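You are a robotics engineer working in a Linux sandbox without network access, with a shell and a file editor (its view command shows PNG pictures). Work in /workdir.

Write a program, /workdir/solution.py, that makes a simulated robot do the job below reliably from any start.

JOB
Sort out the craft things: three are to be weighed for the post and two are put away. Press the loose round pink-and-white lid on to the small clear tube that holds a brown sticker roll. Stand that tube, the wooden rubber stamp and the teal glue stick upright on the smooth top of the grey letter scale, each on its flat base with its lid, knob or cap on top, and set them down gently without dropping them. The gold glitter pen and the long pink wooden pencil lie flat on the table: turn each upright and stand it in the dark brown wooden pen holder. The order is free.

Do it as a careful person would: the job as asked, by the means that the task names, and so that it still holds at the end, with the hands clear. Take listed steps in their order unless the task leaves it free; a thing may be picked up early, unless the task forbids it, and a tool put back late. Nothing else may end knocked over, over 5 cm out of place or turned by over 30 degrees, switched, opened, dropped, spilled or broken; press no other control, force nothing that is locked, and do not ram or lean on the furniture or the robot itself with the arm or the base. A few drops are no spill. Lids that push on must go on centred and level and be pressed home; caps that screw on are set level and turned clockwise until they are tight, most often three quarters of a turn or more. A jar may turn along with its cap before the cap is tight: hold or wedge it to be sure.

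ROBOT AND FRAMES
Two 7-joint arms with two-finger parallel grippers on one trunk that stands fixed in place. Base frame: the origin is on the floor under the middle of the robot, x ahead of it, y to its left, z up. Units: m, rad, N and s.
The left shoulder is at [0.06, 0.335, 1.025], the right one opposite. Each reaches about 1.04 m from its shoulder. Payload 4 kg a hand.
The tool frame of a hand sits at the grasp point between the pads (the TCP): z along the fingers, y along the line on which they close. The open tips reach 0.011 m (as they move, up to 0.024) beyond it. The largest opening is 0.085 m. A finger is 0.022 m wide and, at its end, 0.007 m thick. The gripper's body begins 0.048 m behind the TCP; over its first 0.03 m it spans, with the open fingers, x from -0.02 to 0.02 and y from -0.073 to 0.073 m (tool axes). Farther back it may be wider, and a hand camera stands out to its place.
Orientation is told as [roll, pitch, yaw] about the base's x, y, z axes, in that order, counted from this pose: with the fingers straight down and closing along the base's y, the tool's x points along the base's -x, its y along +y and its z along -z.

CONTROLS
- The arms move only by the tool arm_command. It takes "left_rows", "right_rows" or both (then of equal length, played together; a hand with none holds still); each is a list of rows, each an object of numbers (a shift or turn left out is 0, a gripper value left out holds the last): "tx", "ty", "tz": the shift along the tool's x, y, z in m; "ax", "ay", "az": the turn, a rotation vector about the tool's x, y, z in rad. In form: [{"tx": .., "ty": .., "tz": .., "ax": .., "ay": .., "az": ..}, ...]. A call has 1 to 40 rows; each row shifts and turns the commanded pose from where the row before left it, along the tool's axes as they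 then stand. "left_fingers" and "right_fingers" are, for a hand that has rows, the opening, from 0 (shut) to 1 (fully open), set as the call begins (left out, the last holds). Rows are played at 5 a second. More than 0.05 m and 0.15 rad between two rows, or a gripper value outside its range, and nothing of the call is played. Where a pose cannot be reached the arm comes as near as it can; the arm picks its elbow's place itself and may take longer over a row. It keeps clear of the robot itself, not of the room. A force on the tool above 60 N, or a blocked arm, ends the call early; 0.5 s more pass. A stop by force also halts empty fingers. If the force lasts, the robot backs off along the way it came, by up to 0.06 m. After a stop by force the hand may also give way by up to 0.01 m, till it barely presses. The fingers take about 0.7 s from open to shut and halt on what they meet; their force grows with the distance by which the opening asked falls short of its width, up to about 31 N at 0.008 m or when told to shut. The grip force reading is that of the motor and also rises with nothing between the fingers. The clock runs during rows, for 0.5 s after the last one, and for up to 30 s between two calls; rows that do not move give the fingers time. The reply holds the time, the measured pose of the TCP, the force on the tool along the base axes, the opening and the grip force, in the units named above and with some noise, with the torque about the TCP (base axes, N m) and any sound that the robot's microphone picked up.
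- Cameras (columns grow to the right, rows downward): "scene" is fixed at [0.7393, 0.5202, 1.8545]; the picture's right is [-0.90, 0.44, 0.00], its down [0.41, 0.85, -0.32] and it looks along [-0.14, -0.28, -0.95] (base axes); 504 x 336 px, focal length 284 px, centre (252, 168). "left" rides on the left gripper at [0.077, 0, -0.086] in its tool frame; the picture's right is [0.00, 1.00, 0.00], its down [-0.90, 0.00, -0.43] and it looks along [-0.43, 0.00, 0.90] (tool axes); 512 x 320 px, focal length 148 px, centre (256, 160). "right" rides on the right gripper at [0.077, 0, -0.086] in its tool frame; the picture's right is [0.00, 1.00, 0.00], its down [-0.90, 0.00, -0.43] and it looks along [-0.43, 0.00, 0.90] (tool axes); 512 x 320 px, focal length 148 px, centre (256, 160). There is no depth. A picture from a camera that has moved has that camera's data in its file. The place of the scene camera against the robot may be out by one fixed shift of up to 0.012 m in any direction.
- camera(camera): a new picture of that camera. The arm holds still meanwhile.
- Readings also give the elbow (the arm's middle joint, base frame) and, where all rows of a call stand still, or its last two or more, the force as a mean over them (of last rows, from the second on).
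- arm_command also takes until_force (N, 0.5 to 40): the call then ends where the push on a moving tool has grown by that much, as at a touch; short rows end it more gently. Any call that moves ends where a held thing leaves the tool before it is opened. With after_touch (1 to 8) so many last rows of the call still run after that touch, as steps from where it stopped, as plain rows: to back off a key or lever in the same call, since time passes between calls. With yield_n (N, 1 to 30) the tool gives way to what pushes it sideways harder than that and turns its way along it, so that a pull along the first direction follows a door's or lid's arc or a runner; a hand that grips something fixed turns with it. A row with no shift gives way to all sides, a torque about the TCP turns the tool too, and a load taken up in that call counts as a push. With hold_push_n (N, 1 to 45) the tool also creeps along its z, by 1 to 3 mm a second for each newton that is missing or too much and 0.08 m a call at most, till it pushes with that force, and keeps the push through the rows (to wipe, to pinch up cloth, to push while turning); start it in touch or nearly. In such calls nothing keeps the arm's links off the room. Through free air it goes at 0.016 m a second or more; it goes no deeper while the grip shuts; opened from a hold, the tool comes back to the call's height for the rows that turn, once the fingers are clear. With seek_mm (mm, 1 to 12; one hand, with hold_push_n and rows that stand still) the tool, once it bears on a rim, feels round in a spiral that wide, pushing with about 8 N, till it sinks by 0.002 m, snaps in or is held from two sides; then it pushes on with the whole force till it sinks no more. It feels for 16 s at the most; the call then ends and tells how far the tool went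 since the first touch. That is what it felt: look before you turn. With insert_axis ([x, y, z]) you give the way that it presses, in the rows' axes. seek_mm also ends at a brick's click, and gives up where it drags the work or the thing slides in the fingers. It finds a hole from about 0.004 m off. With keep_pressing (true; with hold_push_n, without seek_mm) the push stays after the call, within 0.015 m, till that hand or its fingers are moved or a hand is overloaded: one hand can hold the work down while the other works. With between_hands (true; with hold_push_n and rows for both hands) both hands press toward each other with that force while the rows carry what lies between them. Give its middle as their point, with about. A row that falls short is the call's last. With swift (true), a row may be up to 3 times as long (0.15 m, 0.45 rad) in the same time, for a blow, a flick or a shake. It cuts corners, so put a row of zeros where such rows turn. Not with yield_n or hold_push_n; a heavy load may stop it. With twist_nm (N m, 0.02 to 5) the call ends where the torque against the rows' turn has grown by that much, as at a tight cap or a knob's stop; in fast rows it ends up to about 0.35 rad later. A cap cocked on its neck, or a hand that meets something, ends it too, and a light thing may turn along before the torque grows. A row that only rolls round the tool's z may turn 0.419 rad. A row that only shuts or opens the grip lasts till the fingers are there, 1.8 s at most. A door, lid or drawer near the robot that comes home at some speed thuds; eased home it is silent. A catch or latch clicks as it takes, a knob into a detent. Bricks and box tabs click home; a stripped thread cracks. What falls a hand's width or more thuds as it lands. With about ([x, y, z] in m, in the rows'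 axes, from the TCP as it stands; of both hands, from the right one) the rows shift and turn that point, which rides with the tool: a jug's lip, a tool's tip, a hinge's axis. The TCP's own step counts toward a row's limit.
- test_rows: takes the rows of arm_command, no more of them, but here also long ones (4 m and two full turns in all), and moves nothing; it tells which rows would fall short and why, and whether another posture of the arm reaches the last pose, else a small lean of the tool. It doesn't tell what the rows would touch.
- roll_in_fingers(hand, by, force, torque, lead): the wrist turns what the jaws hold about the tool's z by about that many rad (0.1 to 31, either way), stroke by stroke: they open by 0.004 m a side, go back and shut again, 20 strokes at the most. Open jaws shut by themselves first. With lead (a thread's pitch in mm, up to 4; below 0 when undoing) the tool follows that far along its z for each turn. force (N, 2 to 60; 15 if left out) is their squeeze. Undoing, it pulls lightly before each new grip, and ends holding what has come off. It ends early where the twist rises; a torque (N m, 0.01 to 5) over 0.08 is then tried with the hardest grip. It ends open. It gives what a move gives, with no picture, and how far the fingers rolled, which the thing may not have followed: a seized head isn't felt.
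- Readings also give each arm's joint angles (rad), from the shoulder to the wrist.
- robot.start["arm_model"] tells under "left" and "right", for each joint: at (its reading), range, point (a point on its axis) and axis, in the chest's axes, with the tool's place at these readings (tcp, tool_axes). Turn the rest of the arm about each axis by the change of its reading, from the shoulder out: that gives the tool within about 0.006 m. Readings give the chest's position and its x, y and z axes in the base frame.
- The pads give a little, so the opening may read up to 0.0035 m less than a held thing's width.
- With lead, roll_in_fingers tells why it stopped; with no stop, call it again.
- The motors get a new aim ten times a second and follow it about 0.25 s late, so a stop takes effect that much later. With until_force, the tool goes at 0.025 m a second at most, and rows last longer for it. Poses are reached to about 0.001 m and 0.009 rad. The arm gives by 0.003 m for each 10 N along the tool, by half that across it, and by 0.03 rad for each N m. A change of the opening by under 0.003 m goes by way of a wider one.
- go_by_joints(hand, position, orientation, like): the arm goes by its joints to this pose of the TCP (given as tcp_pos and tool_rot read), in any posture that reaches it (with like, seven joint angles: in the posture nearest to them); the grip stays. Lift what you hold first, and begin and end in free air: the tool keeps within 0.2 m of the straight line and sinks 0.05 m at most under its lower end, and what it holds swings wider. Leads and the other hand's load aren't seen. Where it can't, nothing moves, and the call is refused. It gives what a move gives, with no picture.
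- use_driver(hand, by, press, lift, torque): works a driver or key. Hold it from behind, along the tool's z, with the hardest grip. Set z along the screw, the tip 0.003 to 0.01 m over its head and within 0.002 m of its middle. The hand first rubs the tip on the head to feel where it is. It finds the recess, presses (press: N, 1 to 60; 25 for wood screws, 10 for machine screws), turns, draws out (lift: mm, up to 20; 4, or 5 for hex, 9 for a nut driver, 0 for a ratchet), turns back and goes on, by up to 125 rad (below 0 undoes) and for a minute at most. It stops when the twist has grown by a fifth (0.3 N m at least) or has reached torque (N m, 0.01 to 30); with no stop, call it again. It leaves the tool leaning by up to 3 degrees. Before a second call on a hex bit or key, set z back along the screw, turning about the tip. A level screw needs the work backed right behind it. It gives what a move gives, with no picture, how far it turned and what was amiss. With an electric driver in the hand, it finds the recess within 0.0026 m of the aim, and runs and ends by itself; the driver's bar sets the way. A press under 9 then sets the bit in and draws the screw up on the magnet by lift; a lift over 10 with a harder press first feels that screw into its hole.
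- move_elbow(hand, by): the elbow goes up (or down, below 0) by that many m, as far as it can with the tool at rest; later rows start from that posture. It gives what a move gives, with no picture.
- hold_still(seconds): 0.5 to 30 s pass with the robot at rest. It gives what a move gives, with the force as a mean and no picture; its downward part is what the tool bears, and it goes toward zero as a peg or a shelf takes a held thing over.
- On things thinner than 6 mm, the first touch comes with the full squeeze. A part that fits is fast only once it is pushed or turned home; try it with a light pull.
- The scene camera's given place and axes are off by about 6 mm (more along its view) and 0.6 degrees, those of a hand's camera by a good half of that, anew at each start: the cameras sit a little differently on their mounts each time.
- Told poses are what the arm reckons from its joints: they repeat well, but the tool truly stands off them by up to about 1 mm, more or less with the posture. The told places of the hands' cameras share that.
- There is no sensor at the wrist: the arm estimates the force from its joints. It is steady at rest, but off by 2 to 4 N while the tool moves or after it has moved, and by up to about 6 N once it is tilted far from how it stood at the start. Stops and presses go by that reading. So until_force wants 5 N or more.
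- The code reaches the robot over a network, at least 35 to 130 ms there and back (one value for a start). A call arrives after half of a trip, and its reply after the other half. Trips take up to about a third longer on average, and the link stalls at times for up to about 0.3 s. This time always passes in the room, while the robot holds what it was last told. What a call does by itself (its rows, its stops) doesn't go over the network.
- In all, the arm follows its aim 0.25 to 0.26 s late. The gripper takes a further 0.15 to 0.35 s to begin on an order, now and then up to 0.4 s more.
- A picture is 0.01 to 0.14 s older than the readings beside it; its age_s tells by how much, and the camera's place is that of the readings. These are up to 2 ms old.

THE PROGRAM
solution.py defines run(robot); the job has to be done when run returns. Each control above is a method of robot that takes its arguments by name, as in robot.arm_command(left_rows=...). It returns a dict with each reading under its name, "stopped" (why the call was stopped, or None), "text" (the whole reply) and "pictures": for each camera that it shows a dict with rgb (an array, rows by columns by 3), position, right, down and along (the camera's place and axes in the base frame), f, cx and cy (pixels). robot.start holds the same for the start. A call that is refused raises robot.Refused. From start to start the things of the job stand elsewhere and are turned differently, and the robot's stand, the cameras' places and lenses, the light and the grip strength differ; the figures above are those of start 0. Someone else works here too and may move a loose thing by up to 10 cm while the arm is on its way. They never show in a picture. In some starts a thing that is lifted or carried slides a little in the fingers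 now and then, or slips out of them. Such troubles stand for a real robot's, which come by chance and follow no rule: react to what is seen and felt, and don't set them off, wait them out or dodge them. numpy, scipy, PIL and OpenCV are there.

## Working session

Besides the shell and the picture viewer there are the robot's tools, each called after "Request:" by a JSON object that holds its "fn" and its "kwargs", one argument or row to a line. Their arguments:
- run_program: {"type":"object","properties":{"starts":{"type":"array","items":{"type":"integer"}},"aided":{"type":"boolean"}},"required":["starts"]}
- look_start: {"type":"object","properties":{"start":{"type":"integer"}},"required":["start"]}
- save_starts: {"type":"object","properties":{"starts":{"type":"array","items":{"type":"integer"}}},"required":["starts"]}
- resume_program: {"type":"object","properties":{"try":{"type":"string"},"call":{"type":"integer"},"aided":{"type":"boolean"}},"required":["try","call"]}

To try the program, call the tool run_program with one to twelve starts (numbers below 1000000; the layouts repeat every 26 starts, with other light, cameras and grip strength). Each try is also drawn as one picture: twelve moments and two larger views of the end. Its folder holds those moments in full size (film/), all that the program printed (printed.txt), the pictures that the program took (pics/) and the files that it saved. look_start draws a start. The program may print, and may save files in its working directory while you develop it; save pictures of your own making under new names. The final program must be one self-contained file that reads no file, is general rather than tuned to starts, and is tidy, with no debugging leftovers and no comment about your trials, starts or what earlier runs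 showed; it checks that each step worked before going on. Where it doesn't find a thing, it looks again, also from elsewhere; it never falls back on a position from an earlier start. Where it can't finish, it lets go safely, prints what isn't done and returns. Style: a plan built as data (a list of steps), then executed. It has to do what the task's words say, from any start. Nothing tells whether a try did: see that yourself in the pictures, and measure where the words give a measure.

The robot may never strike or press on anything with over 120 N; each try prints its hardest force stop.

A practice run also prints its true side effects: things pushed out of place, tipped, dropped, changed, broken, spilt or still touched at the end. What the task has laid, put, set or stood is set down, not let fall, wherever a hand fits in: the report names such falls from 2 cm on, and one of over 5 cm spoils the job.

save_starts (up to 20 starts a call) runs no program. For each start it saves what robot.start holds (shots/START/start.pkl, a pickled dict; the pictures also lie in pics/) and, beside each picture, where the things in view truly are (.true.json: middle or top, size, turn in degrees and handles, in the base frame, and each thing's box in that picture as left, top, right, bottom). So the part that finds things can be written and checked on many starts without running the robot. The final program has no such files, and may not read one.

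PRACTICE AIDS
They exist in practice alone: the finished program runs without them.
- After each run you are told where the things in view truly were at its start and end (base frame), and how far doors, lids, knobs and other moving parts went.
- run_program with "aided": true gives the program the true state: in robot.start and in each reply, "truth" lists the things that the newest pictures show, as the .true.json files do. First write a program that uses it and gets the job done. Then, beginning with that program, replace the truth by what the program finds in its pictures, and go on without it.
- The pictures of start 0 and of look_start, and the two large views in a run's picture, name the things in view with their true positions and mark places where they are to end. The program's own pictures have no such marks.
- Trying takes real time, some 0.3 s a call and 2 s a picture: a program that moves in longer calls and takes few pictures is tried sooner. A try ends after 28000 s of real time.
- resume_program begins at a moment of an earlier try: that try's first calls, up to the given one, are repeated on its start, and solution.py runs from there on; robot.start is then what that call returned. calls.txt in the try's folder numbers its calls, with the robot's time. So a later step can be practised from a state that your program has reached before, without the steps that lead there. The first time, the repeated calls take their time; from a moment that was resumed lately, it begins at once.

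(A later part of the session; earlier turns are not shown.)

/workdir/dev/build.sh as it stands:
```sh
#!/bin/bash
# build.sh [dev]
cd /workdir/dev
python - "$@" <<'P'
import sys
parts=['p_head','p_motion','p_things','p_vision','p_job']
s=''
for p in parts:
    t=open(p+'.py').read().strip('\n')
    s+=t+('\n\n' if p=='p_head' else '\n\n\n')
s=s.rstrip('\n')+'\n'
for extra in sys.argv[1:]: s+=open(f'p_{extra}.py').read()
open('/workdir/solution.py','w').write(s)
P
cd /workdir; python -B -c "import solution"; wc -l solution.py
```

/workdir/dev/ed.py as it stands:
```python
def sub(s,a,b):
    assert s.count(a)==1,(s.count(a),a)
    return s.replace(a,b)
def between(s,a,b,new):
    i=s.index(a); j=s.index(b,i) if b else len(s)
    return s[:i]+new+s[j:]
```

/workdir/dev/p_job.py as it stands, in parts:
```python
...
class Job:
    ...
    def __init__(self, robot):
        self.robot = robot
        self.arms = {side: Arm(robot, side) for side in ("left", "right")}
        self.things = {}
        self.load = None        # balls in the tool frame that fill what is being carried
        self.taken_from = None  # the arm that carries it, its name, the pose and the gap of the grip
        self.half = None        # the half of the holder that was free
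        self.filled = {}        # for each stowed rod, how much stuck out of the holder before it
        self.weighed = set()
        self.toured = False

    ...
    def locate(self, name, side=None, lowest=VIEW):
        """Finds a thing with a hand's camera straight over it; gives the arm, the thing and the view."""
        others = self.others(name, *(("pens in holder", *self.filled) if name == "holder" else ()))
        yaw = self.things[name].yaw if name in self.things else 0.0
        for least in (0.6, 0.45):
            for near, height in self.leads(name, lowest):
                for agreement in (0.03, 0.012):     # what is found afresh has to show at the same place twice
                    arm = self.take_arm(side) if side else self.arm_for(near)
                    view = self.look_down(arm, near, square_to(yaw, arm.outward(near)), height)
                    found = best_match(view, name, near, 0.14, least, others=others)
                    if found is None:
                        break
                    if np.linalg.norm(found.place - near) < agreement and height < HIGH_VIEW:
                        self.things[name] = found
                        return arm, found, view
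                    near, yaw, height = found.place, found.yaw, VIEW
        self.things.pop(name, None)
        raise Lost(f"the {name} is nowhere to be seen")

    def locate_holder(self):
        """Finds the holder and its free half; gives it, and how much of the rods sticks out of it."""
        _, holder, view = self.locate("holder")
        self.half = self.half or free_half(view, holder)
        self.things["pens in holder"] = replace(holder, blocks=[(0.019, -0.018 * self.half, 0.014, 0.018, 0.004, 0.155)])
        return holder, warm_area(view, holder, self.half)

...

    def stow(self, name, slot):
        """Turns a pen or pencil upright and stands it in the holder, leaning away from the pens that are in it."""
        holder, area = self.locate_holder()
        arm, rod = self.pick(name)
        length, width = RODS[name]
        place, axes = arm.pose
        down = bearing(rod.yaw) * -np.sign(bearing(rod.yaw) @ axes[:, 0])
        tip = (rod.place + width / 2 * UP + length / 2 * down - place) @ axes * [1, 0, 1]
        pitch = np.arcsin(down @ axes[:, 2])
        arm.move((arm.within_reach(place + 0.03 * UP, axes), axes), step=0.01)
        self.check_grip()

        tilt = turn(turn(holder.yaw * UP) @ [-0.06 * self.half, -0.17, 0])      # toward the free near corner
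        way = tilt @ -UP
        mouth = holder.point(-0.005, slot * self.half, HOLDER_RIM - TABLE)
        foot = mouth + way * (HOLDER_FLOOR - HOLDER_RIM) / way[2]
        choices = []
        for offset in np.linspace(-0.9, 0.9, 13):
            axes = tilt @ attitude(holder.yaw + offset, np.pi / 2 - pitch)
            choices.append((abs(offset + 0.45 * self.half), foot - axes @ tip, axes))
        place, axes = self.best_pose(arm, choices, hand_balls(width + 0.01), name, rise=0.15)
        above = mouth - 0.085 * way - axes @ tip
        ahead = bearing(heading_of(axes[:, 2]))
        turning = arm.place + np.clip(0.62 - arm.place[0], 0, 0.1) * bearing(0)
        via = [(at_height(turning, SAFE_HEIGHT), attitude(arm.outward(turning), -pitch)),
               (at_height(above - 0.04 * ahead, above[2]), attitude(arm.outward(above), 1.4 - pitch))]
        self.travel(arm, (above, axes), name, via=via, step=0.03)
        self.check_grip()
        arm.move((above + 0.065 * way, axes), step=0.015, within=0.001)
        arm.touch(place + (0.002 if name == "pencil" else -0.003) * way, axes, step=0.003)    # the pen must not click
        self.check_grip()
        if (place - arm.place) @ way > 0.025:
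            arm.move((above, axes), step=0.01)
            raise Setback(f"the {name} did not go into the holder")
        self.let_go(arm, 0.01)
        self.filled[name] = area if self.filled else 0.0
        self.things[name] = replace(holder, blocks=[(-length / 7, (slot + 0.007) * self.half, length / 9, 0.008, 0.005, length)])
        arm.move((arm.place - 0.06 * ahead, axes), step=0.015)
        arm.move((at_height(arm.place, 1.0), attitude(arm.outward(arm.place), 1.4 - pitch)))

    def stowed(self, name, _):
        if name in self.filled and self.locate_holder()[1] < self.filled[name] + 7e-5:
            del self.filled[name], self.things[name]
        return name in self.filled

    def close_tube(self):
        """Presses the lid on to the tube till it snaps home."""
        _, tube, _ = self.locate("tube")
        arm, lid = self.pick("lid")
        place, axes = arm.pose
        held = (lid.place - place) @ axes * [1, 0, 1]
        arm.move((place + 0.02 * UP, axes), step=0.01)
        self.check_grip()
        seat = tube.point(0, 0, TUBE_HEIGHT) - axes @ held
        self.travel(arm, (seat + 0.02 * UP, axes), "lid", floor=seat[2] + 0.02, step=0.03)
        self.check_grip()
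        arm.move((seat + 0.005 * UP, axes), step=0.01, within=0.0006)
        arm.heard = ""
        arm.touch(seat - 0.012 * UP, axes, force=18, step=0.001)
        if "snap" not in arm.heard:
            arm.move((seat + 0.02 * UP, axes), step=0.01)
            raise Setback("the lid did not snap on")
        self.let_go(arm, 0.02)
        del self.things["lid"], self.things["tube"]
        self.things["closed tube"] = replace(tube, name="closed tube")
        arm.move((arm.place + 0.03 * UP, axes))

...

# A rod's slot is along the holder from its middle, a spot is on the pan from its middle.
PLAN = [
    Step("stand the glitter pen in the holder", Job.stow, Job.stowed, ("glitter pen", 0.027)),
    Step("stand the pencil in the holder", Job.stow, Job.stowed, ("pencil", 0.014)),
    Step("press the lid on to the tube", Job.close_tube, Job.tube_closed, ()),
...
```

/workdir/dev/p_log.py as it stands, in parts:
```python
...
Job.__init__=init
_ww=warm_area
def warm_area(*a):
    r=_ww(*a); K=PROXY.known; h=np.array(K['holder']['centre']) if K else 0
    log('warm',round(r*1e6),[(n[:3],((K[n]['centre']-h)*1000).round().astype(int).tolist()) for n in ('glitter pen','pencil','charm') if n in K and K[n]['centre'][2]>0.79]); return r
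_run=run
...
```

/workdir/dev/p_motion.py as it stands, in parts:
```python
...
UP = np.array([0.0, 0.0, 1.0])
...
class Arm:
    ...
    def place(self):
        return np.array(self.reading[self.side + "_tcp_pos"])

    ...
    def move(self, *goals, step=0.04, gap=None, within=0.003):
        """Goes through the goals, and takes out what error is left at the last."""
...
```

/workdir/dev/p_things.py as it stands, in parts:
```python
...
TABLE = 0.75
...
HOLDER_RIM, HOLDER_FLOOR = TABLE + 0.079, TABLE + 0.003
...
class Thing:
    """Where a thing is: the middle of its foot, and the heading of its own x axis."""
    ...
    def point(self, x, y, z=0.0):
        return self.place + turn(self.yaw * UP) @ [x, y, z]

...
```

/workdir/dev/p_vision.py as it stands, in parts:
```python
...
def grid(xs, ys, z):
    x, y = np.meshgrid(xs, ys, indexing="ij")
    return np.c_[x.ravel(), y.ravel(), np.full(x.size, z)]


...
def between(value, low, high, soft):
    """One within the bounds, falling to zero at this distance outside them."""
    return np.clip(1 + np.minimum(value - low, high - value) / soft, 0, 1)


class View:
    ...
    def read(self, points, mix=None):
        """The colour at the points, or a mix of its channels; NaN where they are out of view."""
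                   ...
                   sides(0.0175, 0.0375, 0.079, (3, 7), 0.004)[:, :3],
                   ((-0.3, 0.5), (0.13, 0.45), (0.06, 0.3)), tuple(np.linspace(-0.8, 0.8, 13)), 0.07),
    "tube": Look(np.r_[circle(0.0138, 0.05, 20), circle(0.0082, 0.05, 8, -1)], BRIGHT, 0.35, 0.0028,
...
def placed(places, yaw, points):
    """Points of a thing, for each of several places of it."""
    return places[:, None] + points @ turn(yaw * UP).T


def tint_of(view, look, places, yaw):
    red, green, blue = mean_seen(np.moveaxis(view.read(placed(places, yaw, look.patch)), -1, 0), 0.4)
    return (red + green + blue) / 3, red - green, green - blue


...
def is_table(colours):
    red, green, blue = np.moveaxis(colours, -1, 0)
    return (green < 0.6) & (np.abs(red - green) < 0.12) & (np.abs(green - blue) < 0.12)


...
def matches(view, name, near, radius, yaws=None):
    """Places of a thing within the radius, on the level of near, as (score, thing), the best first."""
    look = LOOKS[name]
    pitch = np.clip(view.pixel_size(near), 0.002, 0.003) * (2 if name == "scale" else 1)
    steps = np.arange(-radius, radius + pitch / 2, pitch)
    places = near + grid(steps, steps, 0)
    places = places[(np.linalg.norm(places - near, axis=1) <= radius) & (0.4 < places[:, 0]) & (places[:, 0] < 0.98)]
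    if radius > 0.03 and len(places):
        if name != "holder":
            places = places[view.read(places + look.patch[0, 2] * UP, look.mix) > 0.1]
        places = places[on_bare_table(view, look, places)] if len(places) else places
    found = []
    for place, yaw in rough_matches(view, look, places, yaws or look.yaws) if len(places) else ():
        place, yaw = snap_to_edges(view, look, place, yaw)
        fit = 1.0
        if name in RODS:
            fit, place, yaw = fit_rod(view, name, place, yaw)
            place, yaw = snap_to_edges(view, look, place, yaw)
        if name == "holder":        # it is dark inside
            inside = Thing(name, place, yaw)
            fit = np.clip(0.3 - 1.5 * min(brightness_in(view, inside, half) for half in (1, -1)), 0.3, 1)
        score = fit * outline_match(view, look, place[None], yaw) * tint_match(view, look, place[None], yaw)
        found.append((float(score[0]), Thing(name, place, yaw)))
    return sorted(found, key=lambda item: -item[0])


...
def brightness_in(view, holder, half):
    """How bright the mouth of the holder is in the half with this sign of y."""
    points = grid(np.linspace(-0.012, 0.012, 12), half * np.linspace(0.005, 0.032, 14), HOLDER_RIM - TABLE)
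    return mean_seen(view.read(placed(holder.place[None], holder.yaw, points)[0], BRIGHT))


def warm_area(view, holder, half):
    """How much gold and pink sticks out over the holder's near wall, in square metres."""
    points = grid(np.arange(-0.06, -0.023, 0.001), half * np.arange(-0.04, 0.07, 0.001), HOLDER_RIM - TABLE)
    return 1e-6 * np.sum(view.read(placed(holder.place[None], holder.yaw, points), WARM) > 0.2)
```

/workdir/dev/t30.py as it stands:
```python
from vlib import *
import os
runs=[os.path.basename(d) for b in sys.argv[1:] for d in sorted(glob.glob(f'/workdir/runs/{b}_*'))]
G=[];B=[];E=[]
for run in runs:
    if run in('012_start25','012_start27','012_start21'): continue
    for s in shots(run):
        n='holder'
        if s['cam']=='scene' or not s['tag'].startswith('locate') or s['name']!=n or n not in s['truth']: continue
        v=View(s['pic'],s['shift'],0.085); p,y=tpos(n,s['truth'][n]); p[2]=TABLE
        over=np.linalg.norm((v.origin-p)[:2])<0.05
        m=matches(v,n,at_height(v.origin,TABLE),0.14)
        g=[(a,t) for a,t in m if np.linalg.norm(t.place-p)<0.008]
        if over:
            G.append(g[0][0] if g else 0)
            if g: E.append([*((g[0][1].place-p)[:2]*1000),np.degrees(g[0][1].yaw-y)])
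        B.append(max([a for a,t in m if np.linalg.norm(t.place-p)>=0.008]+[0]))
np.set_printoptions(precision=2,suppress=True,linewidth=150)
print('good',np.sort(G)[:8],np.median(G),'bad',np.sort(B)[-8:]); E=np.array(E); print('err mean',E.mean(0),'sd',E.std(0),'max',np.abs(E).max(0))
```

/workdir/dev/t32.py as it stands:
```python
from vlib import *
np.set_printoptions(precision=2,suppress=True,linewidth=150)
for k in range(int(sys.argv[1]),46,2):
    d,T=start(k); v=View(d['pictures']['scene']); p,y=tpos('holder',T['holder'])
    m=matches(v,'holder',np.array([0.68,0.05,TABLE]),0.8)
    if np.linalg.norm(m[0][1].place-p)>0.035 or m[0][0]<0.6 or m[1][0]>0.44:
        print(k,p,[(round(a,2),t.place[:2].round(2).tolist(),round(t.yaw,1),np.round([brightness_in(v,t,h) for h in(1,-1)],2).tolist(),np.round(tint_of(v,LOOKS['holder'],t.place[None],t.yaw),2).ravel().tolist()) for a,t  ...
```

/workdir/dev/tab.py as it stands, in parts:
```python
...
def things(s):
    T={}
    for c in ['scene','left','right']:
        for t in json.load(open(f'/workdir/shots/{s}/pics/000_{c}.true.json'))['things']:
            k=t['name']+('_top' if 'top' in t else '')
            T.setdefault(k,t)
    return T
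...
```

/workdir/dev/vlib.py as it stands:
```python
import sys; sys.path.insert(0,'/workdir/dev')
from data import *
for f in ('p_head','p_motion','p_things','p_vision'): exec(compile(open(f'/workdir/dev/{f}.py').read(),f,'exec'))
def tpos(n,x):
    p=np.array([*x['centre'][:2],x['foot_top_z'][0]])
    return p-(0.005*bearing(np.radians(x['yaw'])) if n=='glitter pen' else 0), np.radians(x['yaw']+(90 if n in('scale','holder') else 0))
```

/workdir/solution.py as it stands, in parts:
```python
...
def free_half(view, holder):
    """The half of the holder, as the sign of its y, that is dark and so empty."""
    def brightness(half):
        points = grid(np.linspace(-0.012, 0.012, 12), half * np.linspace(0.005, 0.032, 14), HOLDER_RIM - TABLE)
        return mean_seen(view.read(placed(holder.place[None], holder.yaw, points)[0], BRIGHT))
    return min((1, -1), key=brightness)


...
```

```bash
cd /workdir/dev; export OMP_NUM_THREADS=1 OPENBLAS_NUM_THREADS=1; python - <<'E'
from ed import *
s=open('p_vision.py').read()
s=sub(s,'''        if name == "holder":        # it is dark inside
            inside = Thing(name, place, yaw)
            fit = np.clip(0.3 - 1.5 * min(brightness_in(view, inside, half) for half in (1, -1)), 0.3, 1)
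''','''        if name == "holder":        # its mouth is darker than its rim
            mouth = min(brightness_in(view, Thing(name, place, yaw), half) for half in (1, -1))
            fit = np.clip(0.25 + 1.5 * (tint_of(view, look, place[None], yaw)[0][0] - mouth), 0.25, 1)
''')
s=sub(s,"((-0.3, 0.5), (0.13, 0.45), (0.06, 0.3))","((-0.15, 0.5), (0.13, 0.45), (0.06, 0.3))")
open('p_vision.py','w').write(s)
E
(python t30.py 017 016 012 > /tmp/c.txt; python t32.py 0 > /tmp/a.txt) & python t32.py 1 > /tmp/b.txt; wait; cat /tmp/c.txt /tmp/a.txt /tmp/b.txt | sed 's/np.float64//g'
```

```text
good [0.7  0.74 0.75 0.77 0.77 0.77 0.79 0.79] 0.9275693893432617 bad [0.54 0.59 0.61 0.62 0.63 0.64 0.68 0.76]
err mean [ 0.06 -0.18  0.06] sd [1.26 0.94 0.39] max [2.98 2.37 1.33]
22 [ 0.73 -0.25  0.75] [(0.54, [0.75, -0.26], (0.1), [-0.11, 0.01], [0.11, 0.27, 0.19]), (0.51, [0.51, 0.6], (0.0), [0.0, 0.36], [0.36, 0.19, 0.17])]
26 [ 0.73 -0.25  0.75] [(0.55, [0.73, -0.25], (0.1), [0.14, -0.14], [0.06, 0.24, 0.15]), (0.2, [0.86, 0.81], (0.0), [0.7, 0.73], [0.43, 0.28, 0.08])]
28 [ 0.73 -0.2   0.75] [(0.99, [0.73, -0.22], (0.0), [-0.64, 0.01], [0.14, 0.25, 0.2]), (0.59, [0.5, 0.69], (-0.0), [0.0, 0.53], [0.56, 0.27, 0.3])]
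38 [ 0.73 -0.2   0.75] [(0.76, [0.74, -0.21], (-0.0), [-0.11, -0.01], [0.23, 0.18, 0.12]), (0.44, [0.47, 0.04], (-0.0), [-0.35, 0.02], [-0.16, 0.17, 0.14])]
5 [ 0.68 -0.3   0.75] [(0.58, [0.69, -0.29], (-0.0), [-0.17, -0.25], [0.0, 0.22, 0.21]), (0.19, [0.47, 0.68], (0.0), [0.52, 0.54], [0.46, 0.16, 0.12])]
7 [ 0.73 -0.25  0.75] [(0.38, [0.74, -0.25], (0.0), [-0.16, -0.13], [0.02, 0.27, 0.22]), (0.18, [0.72, -0.6], (-0.0), [0.05, -0.0], [0.02, 0.18, 0.22])]
17 [ 0.68 -0.2   0.75] [(0.95, [0.68, -0.19], (0.0), [0.11, -0.23], [0.24, 0.23, 0.14]), (0.88, [0.46, 0.63], (0.0), [0.0, 0.52], [0.5, 0.19, 0.2])]
35 [ 0.68 -0.25  0.75] [(0.57, [0.69, -0.24], (0.1), [-0.04, -0.04], [0.18, 0.22, 0.16]), (0.21, [0.78, -0.02], (-0.0), [0.65, 0.53], [0.59, 0.17, 0.06])]
37 [ 0.68 -0.25  0.75] [(0.52, [0.68, -0.24], (0.1), [0.03, -0.07], [0.19, 0.21, 0.18]), (0.08, [0.77, -0.02], (-0.0), [0.71, 0.67], [0.63, 0.09, 0.04])]
45 [ 0.78 -0.25  0.75] [(0.54, [0.77, -0.24], (-0.0), [-0.25, -0.18], [0.08, 0.27, 0.19]), (0.39, [0.78, -0.57], (0.0), [-0.11, 0.0], [0.08, 0.14, 0.16])]
```

```bash
cd /workdir/dev; export OMP_NUM_THREADS=1 OPENBLAS_NUM_THREADS=1; python - <<'E'
from ed import *
s=open('p_vision.py').read()
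s=sub(s,'''            fit = np.clip(0.25 + 1.5 * (tint_of(view, look, place[None], yaw)[0][0] - mouth), 0.25, 1)
''','''            rim = min(tint_of(view, look, place[None], yaw)[0][0], 0.12)
            fit = np.clip(0.25 + 1.3 * (rim - mouth), 0.25, 1)
''')
open('p_vision.py','w').write(s)
E
(python t30.py 017 016 012 > /tmp/c.txt; python t32.py 0 > /tmp/a.txt) & python t32.py 1 > /tmp/b.txt; wait; cat /tmp/c.txt /tmp/a.txt /tmp/b.txt | sed 's/np.float64//g' | cut -c1-200
```

```text
good [0.7  0.74 0.75 0.77 0.77 0.77 0.79 0.79] 0.9275693893432617 bad [0.37 0.39 0.39 0.39 0.39 0.4  0.42 0.56]
err mean [ 0.06 -0.18  0.06] sd [1.26 0.94 0.39] max [2.98 2.37 1.33]
10 [ 0.73 -0.3   0.75] [(0.58, [0.72, -0.3], (0.2), [-0.46, -0.13], [-0.09, 0.3, 0.21]), (0.15, [0.8, -0.06], (-0.0), [0.53, 0.41], [0.44, 0.16, 0.04])]
20 [ 0.73 -0.2   0.75] [(0.56, [0.72, -0.22], (-0.0), [-0.12, -0.05], [0.29, 0.2, 0.15]), (0.15, [0.51, 0.71], (-0.0), [0.46, 0.48], [0.49, 0.17, 0.19])]
22 [ 0.73 -0.25  0.75] [(0.5, [0.75, -0.26], (0.1), [-0.11, 0.01], [0.11, 0.27, 0.19]), (0.26, [0.51, 0.6], (0.0), [0.0, 0.36], [0.36, 0.19, 0.17])]
26 [ 0.73 -0.25  0.75] [(0.51, [0.73, -0.25], (0.1), [0.14, -0.14], [0.06, 0.24, 0.15]), (0.2, [0.86, 0.81], (0.0), [0.7, 0.73], [0.43, 0.28, 0.08])]
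36 [ 0.73 -0.3   0.75] [(0.59, [0.71, -0.31], (0.1), [-0.3, -0.03], [0.01, 0.26, 0.16]), (0.18, [0.48, -0.42], (-0.0), [0.22, 0.16], [0.1, 0.16, 0.21])]
38 [ 0.73 -0.2   0.75] [(0.55, [0.74, -0.21], (-0.0), [-0.11, -0.01], [0.23, 0.18, 0.12]), (0.41, [0.47, 0.04], (-0.0), [-0.35, 0.02], [-0.16, 0.17, 0.14])]
40 [ 0.73 -0.25  0.75] [(0.54, [0.72, -0.26], (-0.0), [-0.1, -0.04], [0.17, 0.16, 0.12]), (0.23, [0.84, 0.78], (-0.1), [1.11, 0.53], [0.34, 0.41, 0.13])]
5 [ 0.68 -0.3   0.75] [(0.53, [0.69, -0.29], (-0.0), [-0.17, -0.25], [0.0, 0.22, 0.21]), (0.19, [0.47, 0.68], (0.0), [0.52, 0.54], [0.46, 0.16, 0.12])]
7 [ 0.73 -0.25  0.75] [(0.35, [0.74, -0.25], (0.0), [-0.16, -0.13], [0.02, 0.27, 0.22]), (0.17, [0.52, 0.3], (-0.0), [0.35, 0.37], [0.32, 0.12, 0.11])]
27 [ 0.78 -0.3   0.75] [(0.56, [0.78, -0.32], (0.0), [0.01, -0.39], [0.0, 0.28, 0.18]), (0.2, [0.86, -0.11], (-0.0), [0.7, 0.54], [0.52, 0.17, 0.07])]
35 [ 0.68 -0.25  0.75] [(0.45, [0.69, -0.24], (0.1), [-0.04, -0.04], [0.18, 0.22, 0.16]), (0.15, [0.78, -0.02], (-0.0), [0.65, 0.53], [0.59, 0.17, 0.06])]
37 [ 0.68 -0.25  0.75] [(0.4, [0.68, -0.24], (0.1), [0.03, -0.07], [0.19, 0.21, 0.18]), (0.08, [0.77, -0.02], (-0.0), [0.71, 0.67], [0.63, 0.09, 0.04])]
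45 [ 0.78 -0.25  0.75] [(0.5, [0.77, -0.24], (-0.0), [-0.25, -0.18], [0.08, 0.27, 0.19]), (0.36, [0.78, -0.57], (0.0), [-0.11, 0.0], [0.08, 0.14, 0.16])]
```

```bash
cd /workdir/dev; python - <<'E'
from ed import *
s=open('p_vision.py').read()
s=between(s,'def warm_area',None,'''def area_over_wall(view, holder, half, wall):
    """How much sticks out of a half of the holder over its near (-1) or far (1) wall, in square metres."""
    points = grid(wall * np.arange(0.023, 0.05, 0.001), half * np.arange(0.012, 0.065, 0.001), HOLDER_RIM - TABLE)
    colours = view.read(placed(holder.place[None], holder.yaw, points)[0])
    return 1e-6 * np.sum(np.isfinite(colours[:, 0]) & ~is_table(colours))
''')
open('p_vision.py','w').write(s)
s=open('p_job.py').read()
s=sub(s,'''        self.filled = {}        # for each stowed rod, how much stuck out of the holder before it
        self.weighed = set()
''','''        self.in_holder = set()
        self.weighed = set()
''')
s=sub(s,'("pens in holder", *self.filled)','("pens in holder", *self.in_holder)')
s=sub(s,'''        """Finds the holder and its free half; gives it, and how much of the rods sticks out of it."""
        _, holder, view = self.locate("holder")
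        self.half = self.half or free_half(view, holder)
''','''        """Finds the holder, and its free half by that being dark; gives the holder and the view."""
        _, holder, view = self.locate("holder")
        self.half = self.half or min((1, -1), key=lambda half: brightness_in(view, holder, half))
''')
s=sub(s,"return holder, warm_area(view, holder, self.half)","return holder, view")
s=sub(s,'''    def stow(self, name, slot):
        """Turns a pen or pencil upright and stands it in the holder, leaning away from the pens that are in it."""
        holder, area = self.locate_holder()
''','''    def stow(self, name, slot, wall):
        """Turns a pen or pencil upright and stands it in the free half of the holder, leaning to one wall."""
        holder, _ = self.locate_holder()
''')
s=sub(s,'''[-0.06 * self.half, -0.17, 0])      # toward the free near corner''','''[-0.06 * self.half, 0.17 * wall, 0])''')
s=sub(s,"holder.point(-0.005, slot","holder.point(0.005 * wall, slot")
s=sub(s,"abs(offset + 0.45 * self.half)","abs(offset - 0.45 * self.half * wall)")
s=sub(s,'''place + (0.002 if name == "pencil" else -0.003) * way, axes, step=0.003)    # the pen must not click''','''place - 0.003 * way, axes, step=0.003)    # just short of the floor, so that a pen does not click''')
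s=sub(s,'''        self.filled[name] = area if self.filled else 0.0
        self.things[name] = replace(holder, blocks=[(-length / 7, (slot + 0.007) * self.half, length / 9, 0.008, 0.005, length)])
        arm.move((arm.place - 0.06 * ahead, axes), step=0.015)
''','''        self.in_holder.add(name)
        self.things[name] = replace(holder, blocks=[(wall * length / 7, (slot + 0.007) * self.half, length / 9, 0.008, 0.005, length)])
        arm.move((arm.place - 0.06 * ahead + 0.012 * UP, axes), step=0.015)
''')
s=between(s,'    def stowed','    def close_tube','''    def stowed(self, name, _, wall):
        if name in self.in_holder:
            holder, view = self.locate_holder()
            if area_over_wall(view, holder, self.half, wall) < 8e-5:
                self.in_holder.remove(name)
                del self.things[name]
        return name in self.in_holder

''')
s=sub(s,'''# A rod's slot is along the holder from its middle, a spot is on the pan from its middle.''','''# A rod's slot is along the holder from its middle, a spot is on the pan from its middle. The pen leans to the
# near wall, which keeps the fingers off the other pens; the pencil leans to the far one and props those up.''')
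s=sub(s,'("glitter pen", 0.027)','("glitter pen", 0.027, -1)')
s=sub(s,'("pencil", 0.014)','("pencil", 0.014, 1)')
open('p_job.py','w').write(s)
s=open('p_log.py').read()
s=sub(s,'_ww=warm_area\ndef warm_area','_ww=area_over_wall\ndef area_over_wall')
s=sub(s,"(K[n]['centre']-h)*1000).round().astype(int).tolist())","(K[n]['centre']-h)*1000).round().astype(int).tolist(),K[n]['tilt'],K[n]['yaw'])")
open('p_log.py','w').write(s)
E
./build.sh log
```

```text
1066 solution.py
```

Request:
{"fn": "run_program", "kwargs": {
  "starts": [33,34,37,39,40,41],
  "aided": true
}}

```text
start 33: the program ran to its end; ended at 525 s after 328 calls; force stops 0; side effects: pen holder tipped; pen holder was pushed out of place; pen clear was pushed out of place; pen charm was pushed out of place; picture: runs/019_start33/film.png
truly, at the start (base frame, m): sticker tube middle [0.65, -0.12, 0.776], turned -90.0 degrees; rubber stamp middle [0.652, 0.229, 0.789], turned 170.0 degrees; letter scale pan top [0.698, 0.05, 0.768], turned -90.0 degrees; glue stick middle [0.571, 0.231, 0.798], turned -142.0 degrees; glitter pen middle [0.568, -0.237, 0.756], turned -137.0 degrees; pen holder top [0.73, -0.25, 0.753], turned -90.0 degrees; pencil middle [0.654, 0.439, 0.754], turned 34.0 degrees; sticker roll middle [0.65, -0.12, 0.776], turned -90.0 degrees; book charm pen middle [0.738, -0.26, 0.828], turned -160.0 degrees; gel pen middle [0.74, -0.283, 0.824], turned 170.0 degrees; pen holder middle [0.73, -0.25, 0.789], turned -90.0 degrees; letter scale tare button middle [0.594, -0.005, 0.769], slid to -0.0 (shut 0.0, open 0.002); sticker tube lid middle [0.75, -0.12, 0.753], turned -90.0 degrees; letter scale middle [0.68, 0.05, 0.759], turned -90.0 degrees
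truly, at the end (base frame, m): sticker tube middle [0.698, 0.007, 0.794], turned -82.0 degrees; rubber stamp middle [0.727, 0.073, 0.807], turned 159.0 degrees; letter scale pan top [0.698, 0.05, 0.768], turned -90.0 degrees; glue stick middle [0.661, 0.08, 0.816], turned -153.0 degrees; glitter pen middle [0.677, -0.259, 0.758], turned -131.0 degrees; pen holder top [0.637, -0.316, 0.789], turned 57.0 degrees; pencil middle [0.715, -0.252, 0.756], turned 46.0 degrees; pen holder middle [0.662, -0.29, 0.789], turned 57.0 degrees
truly, parts that move: letter scale tare button slides from 0 (shut) to 2 (open) mm: -0 at the start, -0 to -0 on the way, -0 at the end; pen button slides from 0 (shut) to 4 (open) mm: -0 at the start, -0 to -0 on the way, -0 at the end; stapler arm turns from 0 (shut) to 9 (open) degrees: -0 at the start, -0 to -0 on the way, -0 at the end; print key slides from 0 (shut) to 2 (open) mm: -0 at the start, -0 to -0 on the way, -0 at the end

start 34: the program ran to its end; ended at 334 s after 190 calls; force stops 0; side effects: none; picture: runs/019_start34/film.png
truly, at the start (base frame, m): sticker tube middle [0.65, -0.17, 0.776], turned -90.0 degrees; rubber stamp middle [0.553, 0.148, 0.789], turned -13.0 degrees; letter scale pan top [0.698, 0.0, 0.768], turned -90.0 degrees; glue stick middle [0.625, 0.241, 0.798], turned -95.0 degrees; glitter pen middle [0.599, -0.334, 0.756], turned -142.0 degrees; pen holder top [0.73, -0.3, 0.753], turned -90.0 degrees; pencil middle [0.718, 0.519, 0.754], turned -123.0 degrees; sticker roll middle [0.65, -0.17, 0.776], turned -90.0 degrees; letter scale tare button middle [0.594, -0.055, 0.769], slid to -0.0 (shut 0.0, open 0.002); book charm pen middle [0.738, -0.31, 0.828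], turned -160.0 degrees; gel pen middle [0.74, -0.333, 0.824], turned 170.0 degrees; pen holder middle [0.73, -0.3, 0.789], turned -90.0 degrees; sticker tube lid middle [0.75, -0.17, 0.753], turned -90.0 degrees; letter scale middle [0.68, 0.0, 0.759], turned -90.0 degrees
truly, at the end (base frame, m): sticker tube middle [0.698, -0.042, 0.794], turned -80.0 degrees; rubber stamp middle [0.725, 0.021, 0.807], turned -18.0 degrees; letter scale pan top [0.698, 0.0, 0.768], turned -90.0 degrees; glue stick middle [0.659, 0.029, 0.816], turned -112.0 degrees; pen holder top [0.73, -0.3, 0.753], turned -92.0 degrees; pencil middle [0.746, -0.267, 0.834], turned 59.0 degrees
truly, parts that move: letter scale tare button slides from 0 (shut) to 2 (open) mm: -0 at the start, -0 to -0 on the way, -0 at the end; pen button slides from 0 (shut) to 4 (open) mm: -0 at the start, -0 to -0 on the way, -0 at the end; stapler arm turns from 0 (shut) to 9 (open) degrees: -0 at the start, -0 to -0 on the way, -0 at the end

start 37: the program ran to its end; ended at 593 s after 384 calls; force stops 0; side effects: pen holder tipped; pen charm was pushed out of place; pen clear was pushed out of place; pen holder was pushed out of place; picture: runs/019_start37/film.png
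truly, at the start (base frame, m): sticker tube middle [0.6, -0.12, 0.776], turned -90.0 degrees; rubber stamp middle [0.74, 0.183, 0.789], turned -72.0 degrees; letter scale pan top [0.648, 0.05, 0.768], turned -90.0 degrees; glue stick middle [0.728, 0.324, 0.798], turned 39.0 degrees; glitter pen middle [0.582, -0.226, 0.756], turned -94.0 degrees; pen holder top [0.68, -0.25, 0.753], turned -90.0 degrees; pencil middle [0.642, 0.474, 0.754], turned 81.0 degrees; book charm pen middle [0.688, -0.26, 0.828], turned -160.0 degrees; sticker roll middle [0.6, -0.12, 0.776], turned -90.0 degrees; gel pen middle [0.69, -0.283, 0.824], turned 170.0 degrees; pen holder middle [0.68, -0.25, 0.789], turned -90.0 degrees; letter scale tare button middle [0.544, -0.005, 0.769], slid to -0.0 (shut 0.0, open 0.002); sticker tube lid middle [0.7, -0.12, 0.753], turned -90.0 degrees; letter scale middle [0.63, 0.05, 0.759], turned -90.0 degrees; bear sticky note pack middle [0.826, -0.23, 0.752], turned -90.0 degrees; wrapped craft mat middle [0.831, -0.139, 0.751], turned -91.0 degrees
truly, at the end (base frame, m): sticker tube middle [0.649, 0.007, 0.794], turned -81.0 degrees; rubber stamp middle [0.676, 0.07, 0.807], turned -82.0 degrees; letter scale pan top [0.648, 0.05, 0.768], turned -90.0 degrees; glue stick middle [0.612, 0.078, 0.816], turned 15.0 degrees; glitter pen middle [0.67, -0.236, 0.758], turned -101.0 degrees; pen holder top [0.648, -0.301, 0.789], turned 121.0 degrees; pencil middle [0.713, -0.211, 0.761], turned 53.0 degrees
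truly, parts that move: letter scale tare button slides from 0 (shut) to 2 (open) mm: -0 at the start, -0 to -0 on the way, -0 at the end; stapler arm turns from 0 (shut) to 9 (open) degrees: -0 at the start, -0 to -0 on the way, -0 at the end; print key slides from 0 (shut) to 2 (open) mm: -0 at the start, -0 to -0 on the way, -0 at the end; printer power key slides from 0 (shut) to 2 (open) mm: -0 at the start, -0 to -0 on the way, -0 at the end; badge press plunger slides from 0 (shut) to 46 (open) mm: -0 at the start, -0 to -0 on the way, -0 at the end; pen button slides from 0 (shut) to 4 (open) mm: -0 at the start, -0 to -0 on the way, -0 at the end

start 39: the program ran to its end; ended at 350 s after 203 calls; force stops 0; side effects: none; picture: runs/019_start39/film.png
truly, at the start (base frame, m): sticker tube middle [0.65, -0.07, 0.776], turned -90.0 degrees; rubber stamp middle [0.728, 0.407, 0.789], turned -57.0 degrees; letter scale pan top [0.698, 0.1, 0.768], turned -90.0 degrees; glue stick middle [0.696, 0.267, 0.798], turned -22.0 degrees; glitter pen middle [0.58, -0.287, 0.756], turned -131.0 degrees; pen holder top [0.73, -0.2, 0.753], turned -90.0 degrees; pencil middle [0.639, 0.614, 0.754], turned -172.0 degrees; sticker roll middle [0.65, -0.07, 0.776], turned -90.0 degrees; book charm pen middle [0.738, -0.21, 0.828], turned -160.0 degrees; letter scale tare button middle [0.594, 0.045, 0.769], slid to -0.0 (shut 0.0, open 0.002); gel pen middle [0.74, -0.233, 0.824], turned 170.0 degrees; pen holder middle [0.73, -0.2, 0.789], turned -90.0 degrees; sticker tube lid middle [0.75, -0.07, 0.753], turned -90.0 degrees; letter scale middle [0.68, 0.1, 0.759], turned -90.0 degrees; bear sticky note pack middle [0.876, -0.18, 0.752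], turned -90.0 degrees; wrapped craft mat middle [0.881, -0.089, 0.751], turned -91.0 degrees
truly, at the end (base frame, m): sticker tube middle [0.695, 0.057, 0.794], turned -83.0 degrees; rubber stamp middle [0.727, 0.121, 0.807], turned -82.0 degrees; letter scale pan top [0.698, 0.1, 0.768], turned -90.0 degrees; glue stick middle [0.659, 0.129, 0.816], turned -35.0 degrees; glitter pen middle [0.721, -0.171, 0.82], turned -23.0 degrees; pen holder top [0.73, -0.2, 0.753], turned -90.0 degrees; pencil middle [0.748, -0.183, 0.846], turned -161.0 degrees
truly, parts that move: letter scale tare button slides from 0 (shut) to 2 (open) mm: -0 at the start, -0 to -0 on the way, -0 at the end; stapler arm turns from 0 (shut) to 9 (open) degrees: -0 at the start, -0 to -0 on the way, -0 at the end; pen button slides from 0 (shut) to 4 (open) mm: -0 at the start, -0 to -0 on the way, -0 at the end

start 40: the program ran to its end; ended at 610 s after 369 calls; force stops 0; side effects: pen holder tipped; pen charm was pushed out of place; pen clear was pushed out of place; pen holder was pushed out of place; picture: runs/019_start40/film.png
truly, at the start (base frame, m): sticker tube middle [0.65, -0.12, 0.776], turned -90.0 degrees; rubber stamp middle [0.784, 0.379, 0.789], turned -147.0 degrees; letter scale pan top [0.698, 0.05, 0.768], turned -90.0 degrees; glue stick middle [0.619, 0.173, 0.798], turned -158.0 degrees; glitter pen middle [0.692, -0.387, 0.756], turned 54.0 degrees; pen holder top [0.73, -0.25, 0.753], turned -90.0 degrees; pencil middle [0.573, 0.455, 0.754], turned -90.0 degrees; book charm pen middle [0.738, -0.26, 0.828], turned -160.0 degrees; sticker roll middle [0.65, -0.12, 0.776], turned -90.0 degrees; gel pen middle [0.74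, -0.283, 0.824], turned 170.0 degrees; pen holder middle [0.73, -0.25, 0.789], turned -90.0 degrees; letter scale tare button middle [0.594, -0.005, 0.769], slid to -0.0 (shut 0.0, open 0.002); letter scale middle [0.68, 0.05, 0.759], turned -90.0 degrees; sticker tube lid middle [0.75, -0.12, 0.753], turned -90.0 degrees
truly, at the end (base frame, m): sticker tube middle [0.698, 0.01, 0.794], turned -82.0 degrees; rubber stamp middle [0.725, 0.073, 0.807], turned -172.0 degrees; letter scale pan top [0.698, 0.05, 0.768], turned -90.0 degrees; glue stick middle [0.661, 0.082, 0.816], turned -165.0 degrees; glitter pen middle [0.706, -0.224, 0.758], turned -116.0 degrees; pen holder top [0.686, -0.291, 0.789], turned 128.0 degrees; pencil middle [0.758, -0.193, 0.757], turned -130.0 degrees
truly, parts that move: letter scale tare button slides from 0 (shut) to 2 (open) mm: -0 at the start, -0 to -0 on the way, -0 at the end; stapler arm turns from 0 (shut) to 9 (open) degrees: -0 at the start, -0 to -0 on the way, -0 at the end; pen button slides from 0 (shut) to 4 (open) mm: -0 at the start, -0 to -0 on the way, -0 at the end; badge press plunger slides from 0 (shut) to 46 (open) mm: -0 at the start, -0 to -0 on the way, -0 at the end; label printer lid turns from 0 (shut) to 105 (open) degrees: -0 at the start, -0 to -0 on the way, -0 at the end; print key slides from 0 (shut) to 2 (open) mm: -0 at the start, -0 to -0 on the way, -0 at the end; printer power key slides from 0 (shut) to 2 (open) mm: -0 at the start, -0 to -0 on the way, -0 at the end

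start 41: the program ran to its end; ended at 326 s after 187 calls; force stops 0; side effects: none; picture: runs/019_start41/film.png
truly, at the start (base frame, m): sticker tube middle [0.65, -0.17, 0.776], turned -90.0 degrees; rubber stamp middle [0.756, 0.309, 0.789], turned 37.0 degrees; letter scale pan top [0.698, 0.0, 0.768], turned -90.0 degrees; glue stick middle [0.538, 0.403, 0.798], turned -95.0 degrees; glitter pen middle [0.622, -0.427, 0.756], turned 120.0 degrees; pen holder top [0.73, -0.3, 0.753], turned -90.0 degrees; pencil middle [0.694, 0.399, 0.754], turned 96.0 degrees; sticker roll middle [0.65, -0.17, 0.776], turned -90.0 degrees; letter scale tare button middle [0.594, -0.055, 0.769], slid to -0.0 (shut 0.0, open 0.002); book charm pen middle [0.738, -0.31, 0.828], turned -160.0 degrees; gel pen middle [0.74, -0.333, 0.824], turned 170.0 degrees; pen holder middle [0.73, -0.3, 0.789], turned -90.0 degrees; sticker tube lid middle [0.75, -0.17, 0.753], turned -90.0 degrees; letter scale middle [0.68, 0.0, 0.759], turned -90.0 degrees
truly, at the end (base frame, m): sticker tube middle [0.699, -0.041, 0.794], turned -80.0 degrees; rubber stamp middle [0.727, 0.021, 0.807], turned 14.0 degrees; letter scale pan top [0.698, 0.0, 0.768], turned -90.0 degrees; glue stick middle [0.66, 0.032, 0.816], turned -130.0 degrees; glitter pen middle [0.721, -0.27, 0.82], turned -25.0 degrees; pen holder top [0.73, -0.3, 0.753], turned -91.0 degrees; pencil middle [0.744, -0.265, 0.835], turned 61.0 degrees
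truly, parts that move: letter scale tare button slides from 0 (shut) to 2 (open) mm: -0 at the start, -0 to -0 on the way, -0 at the end; stapler arm turns from 0 (shut) to 9 (open) degrees: -0 at the start, -0 to -0 on the way, -0 at the end; pen button slides from 0 (shut) to 4 (open) mm: -0 at the start, -0 to -0 on the way, -0 at the end
```

```bash
cd /workdir/dev; export OMP_NUM_THREADS=1 OPENBLAS_NUM_THREADS=1; for k in 33 37 40 34 41 39; do echo == $k; grep -E "warm|pencil|MOVED|STOP|HEARD" ../runs/019_start$k/out.txt | head -14 | cut -c1-220; done
```

```text
== 33
  76.6 #16 loc pencil left [ 2.2 -0.9] 0.5
 122.4 #24 warm 403 [('gli', [-9, 30, 31], 106, -23.0), ('cha', [8, -8, 39], 74, -157.0)]
 129.3 #26 loc pencil left [ 2.2 -0.3] 0.6
 136.6 #28 held pencil gripped gap 0.0066 [-66.9  -1.3  28.5] [0.654, 0.439, 0.754] tilt 2
 138.1 #29 held pencil check gap 0.0066 [-66.9  -1.5  28.5] [0.654, 0.439, 0.784] tilt 2
 145.8 #30 held pencil check gap 0.0066 [-68.4   0.3  28. ] [0.767, -0.226, 1.005] tilt 86
 155.4 #31 held pencil check gap 0.0066 [-67.1  -0.2  27.6] [0.74, -0.235, 0.851] tilt 87
 171.4 #32 warm 186 [('gli', [-9, 30, 31], 106, -23.0), ('pen', [15, 35, 47], 91, 59.0), ('cha', [8, -8, 39], 74, -152.0)]
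 179.8 #34 MOVED glitter pen [0.721, -0.22, 0.82] [0.677, -0.259, 0.758] 90 ('pick<close_tube', 'lid')
 179.8 #34 MOVED pencil [0.745, -0.215, 0.836] [0.715, -0.252, 0.756] 123 ('pick<close_tube', 'lid')
 179.8 #34 MOVED charm [0.738, -0.258, 0.828] [0.696, -0.255, 0.76] 16 ('pick<close_tube', 'lid')
 179.8 #34 MOVED holder [0.73, -0.25, 0.789] [0.662, -0.29, 0.789] 90 ('pick<close_tube', 'lid')
 195.6 #38 HEARD ['heard: snap'] ('touch<close_tube', None)
stand the pencil in the holder: the holder is nowhere to be seen
== 37
 110.8 #25 loc pencil left [-1.4  0.4] 0.4
 189.8 #47 warm 420 [('gli', [-8, 29, 31], 107, -26.0), ('cha', [8, -9, 39], 74, -159.0)]
 196.5 #49 loc pencil left [-0.6  0.8] 0.4
 206.0 #51 held pencil gripped gap 0.0069 [-65.7   0.2  28.4] [0.641, 0.474, 0.754] tilt 3
 207.6 #52 held pencil check gap 0.0069 [-64.9  -0.7  28.8] [0.641, 0.475, 0.784] tilt 3
 217.7 #53 held pencil check gap 0.0069 [-65.   -0.9  28.6] [0.718, -0.225, 1.007] tilt 86
 227.7 #54 held pencil check gap 0.0069 [-65.8  -0.4  28.9] [0.69, -0.236, 0.851] tilt 86
 241.7 #55 warm 251 [('gli', [-8, 29, 31], 107, -26.0), ('pen', [14, 35, 46], 90, 60.0), ('cha', [8, -8, 38], 74, -147.0)]
 248.0 #57 MOVED glitter pen [0.672, -0.221, 0.82] [0.671, -0.236, 0.759] 83 ('pick<close_tube', 'lid')
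 248.0 #57 MOVED pencil [0.694, -0.215, 0.835] [0.712, -0.211, 0.761] 17 ('pick<close_tube', 'lid')
 248.0 #57 MOVED charm [0.688, -0.258, 0.827] [0.7, -0.212, 0.775] 110 ('pick<close_tube', 'lid')
 248.0 #57 MOVED holder [0.68, -0.25, 0.789] [0.664, -0.269, 0.789] 90 ('pick<close_tube', 'lid')
 265.6 #61 HEARD ['heard: snap'] ('touch<close_tube', None)
stand the pencil in the holder: the holder is nowhere to be seen
== 40
  76.8 #16 loc pencil left [ 1.2 -2. ] 0.4
 145.8 #27 warm 262 [('gli', [-9, 30, 32], 103, -13.0), ('cha', [7, -9, 39], 74, -158.0)]
 152.7 #29 loc pencil left [ 1.1 -1.5] 0.3
 161.4 #31 held pencil gripped gap 0.0068 [-62.6  -0.2  28.1] [0.574, 0.455, 0.754] tilt 0
 162.8 #32 held pencil check gap 0.0068 [-62.4  -0.2  28.3] [0.574, 0.455, 0.784] tilt 0
 172.8 #33 held pencil check gap 0.0068 [-62.5  -0.6  28. ] [0.767, -0.223, 1.01] tilt 87
 181.4 #34 held pencil check gap 0.0068 [-62.9  -0.1  28.1] [0.74, -0.232, 0.853] tilt 86
 195.3 #34 MOVED charm [0.737, -0.258, 0.828] [0.735, -0.234, 0.819] 78 ('locate', 'holder')
 195.3 #35 warm 185 [('gli', [-9, 30, 32], 103, -11.0), ('pen', [13, 35, 46], 110, -118.0), ('cha', [5, 15, 30], 78, -116.0)]
 202.2 #37 STOPPED stopped in row 8 (right hand): the arm was blocked; the commanded pose is now the measured one ('pick<close_tube', 'lid')
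 206.2 #37 MOVED glitter pen [0.721, -0.219, 0.821] [0.706, -0.224, 0.758] 135 ('locate<close_tube', 'tube')
 206.2 #37 MOVED pencil [0.743, -0.214, 0.835] [0.758, -0.193, 0.757] 128 ('locate<close_tube', 'tube')
 206.2 #37 MOVED holder [0.73, -0.249, 0.789] [0.701, -0.258, 0.789] 90 ('locate<close_tube', 'tube')
 206.2 #37 MOVED charm [0.735, -0.234, 0.819] [0.764, -0.173, 0.757] 179 ('locate<close_tube', 'tube')
== 34
  82.7 #16 loc pencil left [-1.1  0. ] -0.0
 128.5 #24 warm 320 [('gli', [-9, 29, 31], 104, -26.0), ('cha', [8, -9, 39], 74, -159.0)]
 136.7 #26 loc pencil left [-0.2 -0.4] -0.1
 148.1 #28 held pencil gripped gap 0.0068 [-63.9   0.6  28.7] [0.718, 0.519, 0.754] tilt 0
 149.7 #29 held pencil check gap 0.0068 [-63.2   0.1  28.5] [0.718, 0.518, 0.784] tilt 0
 161.2 #30 held pencil check gap 0.0068 [-64.2  -0.   28.6] [0.765, -0.276, 1.008] tilt 87
 170.1 #31 held pencil check gap 0.0068 [-64.   -0.6  28.5] [0.737, -0.285, 0.852] tilt 87
 186.8 #32 warm 190 [('gli', [-9, 29, 31], 104, -26.0), ('pen', [15, 35, 47], 89, 59.0), ('cha', [8, -9, 39], 74, -156.0)]
 194.0 #34 MOVED charm [0.738, -0.309, 0.828] [0.734, -0.285, 0.82] 87 ('pick<close_tube', 'lid')
 209.0 #38 HEARD ['heard: snap'] ('touch<close_tube', None)
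 319.0 #64 warm 384 [('gli', [-8, 30, 31], 104, -28.0), ('pen', [16, 33, 45], 88, 59.0), ('cha', [6, 14, 30], 89, -118.0)]
 323.7 #67 warm 183 [('gli', [-8, 30, 31], 104, -28.0), ('pen', [16, 33, 45], 88, 59.0), ('cha', [6, 14, 30], 89, -118.0)]
== 41
  86.3 #16 loc pencil left [0.3 0.9] 0.3
 133.3 #24 warm 313 [('gli', [-9, 30, 31], 104, -24.0), ('cha', [8, -9, 39], 74, -159.0)]
 141.6 #26 loc pencil left [0.5 0.8] 0.4
 150.6 #28 held pencil gripped gap 0.0068 [-65.6   0.1  28.1] [0.695, 0.399, 0.754] tilt 0
 152.8 #29 held pencil check gap 0.0068 [-65.8  -0.   28.3] [0.695, 0.398, 0.783] tilt 0
 162.8 #30 held pencil check gap 0.0068 [-67.   -0.7  28.4] [0.766, -0.276, 1.006] tilt 87
 172.1 #31 held pencil check gap 0.0068 [-65.3  -0.3  27.8] [0.741, -0.284, 0.852] tilt 87
 188.1 #32 warm 194 [('gli', [-9, 30, 31], 104, -24.0), ('pen', [14, 35, 47], 95, 60.0), ('cha', [8, -10, 39], 74, -153.0)]
 194.8 #34 MOVED glitter pen [0.721, -0.27, 0.82] [0.727, -0.27, 0.822] 100 ('pick<close_tube', 'lid')
 194.8 #34 MOVED pencil [0.744, -0.265, 0.836] [0.751, -0.266, 0.834] 84 ('pick<close_tube', 'lid')
 194.8 #34 MOVED charm [0.738, -0.31, 0.828] [0.741, -0.286, 0.819] 78 ('pick<close_tube', 'lid')
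 210.1 #38 HEARD ['heard: snap'] ('touch<close_tube', None)
 315.8 #64 warm 341 [('gli', [-9, 30, 31], 105, -25.0), ('pen', [14, 35, 46], 101, 61.0), ('cha', [5, 15, 31], 81, -117.0)]
 316.9 #65 warm 275 [('gli', [-9, 30, 31], 105, -25.0), ('pen', [14, 35, 46], 101, 61.0), ('cha', [5, 15, 31], 81, -117.0)]
== 39
  93.2 #18 loc pencil left [-1.5 -1.8] -0.7
 149.8 #30 warm 427 [('gli', [-9, 29, 31], 106, -23.0), ('cha', [8, -9, 39], 74, -158.0)]
 158.5 #32 loc pencil left [-0.9 -1.6] -0.6
 166.9 #34 held pencil gripped gap 0.0068 [-63.9  -0.8  21.1] [0.639, 0.613, 0.754] tilt 1
 168.5 #35 held pencil check gap 0.0068 [-64.2  -1.   21.3] [0.639, 0.614, 0.784] tilt 1
 177.7 #36 held pencil check gap 0.0068 [-62.7  -1.4  22.7] [0.768, -0.175, 1.009] tilt 87
 187.5 #37 held pencil check gap 0.0068 [-63.7  -0.9  22.3] [0.741, -0.185, 0.854] tilt 87
 201.4 #38 warm 383 [('gli', [-9, 29, 31], 106, -23.0), ('pen', [18, 17, 57], 82, -161.0), ('cha', [8, -9, 39], 74, -158.0)]
 222.6 #44 HEARD ['heard: snap'] ('touch<close_tube', None)
 333.2 #70 warm 429 [('gli', [-9, 29, 31], 106, -23.0), ('pen', [18, 17, 57], 82, -161.0), ('cha', [8, -9, 39], 74, -158.0)]
 334.6 #71 warm 410 [('gli', [-9, 29, 31], 106, -23.0), ('pen', [18, 17, 57], 82, -161.0), ('cha', [8, -9, 39], 74, -158.0)]
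```

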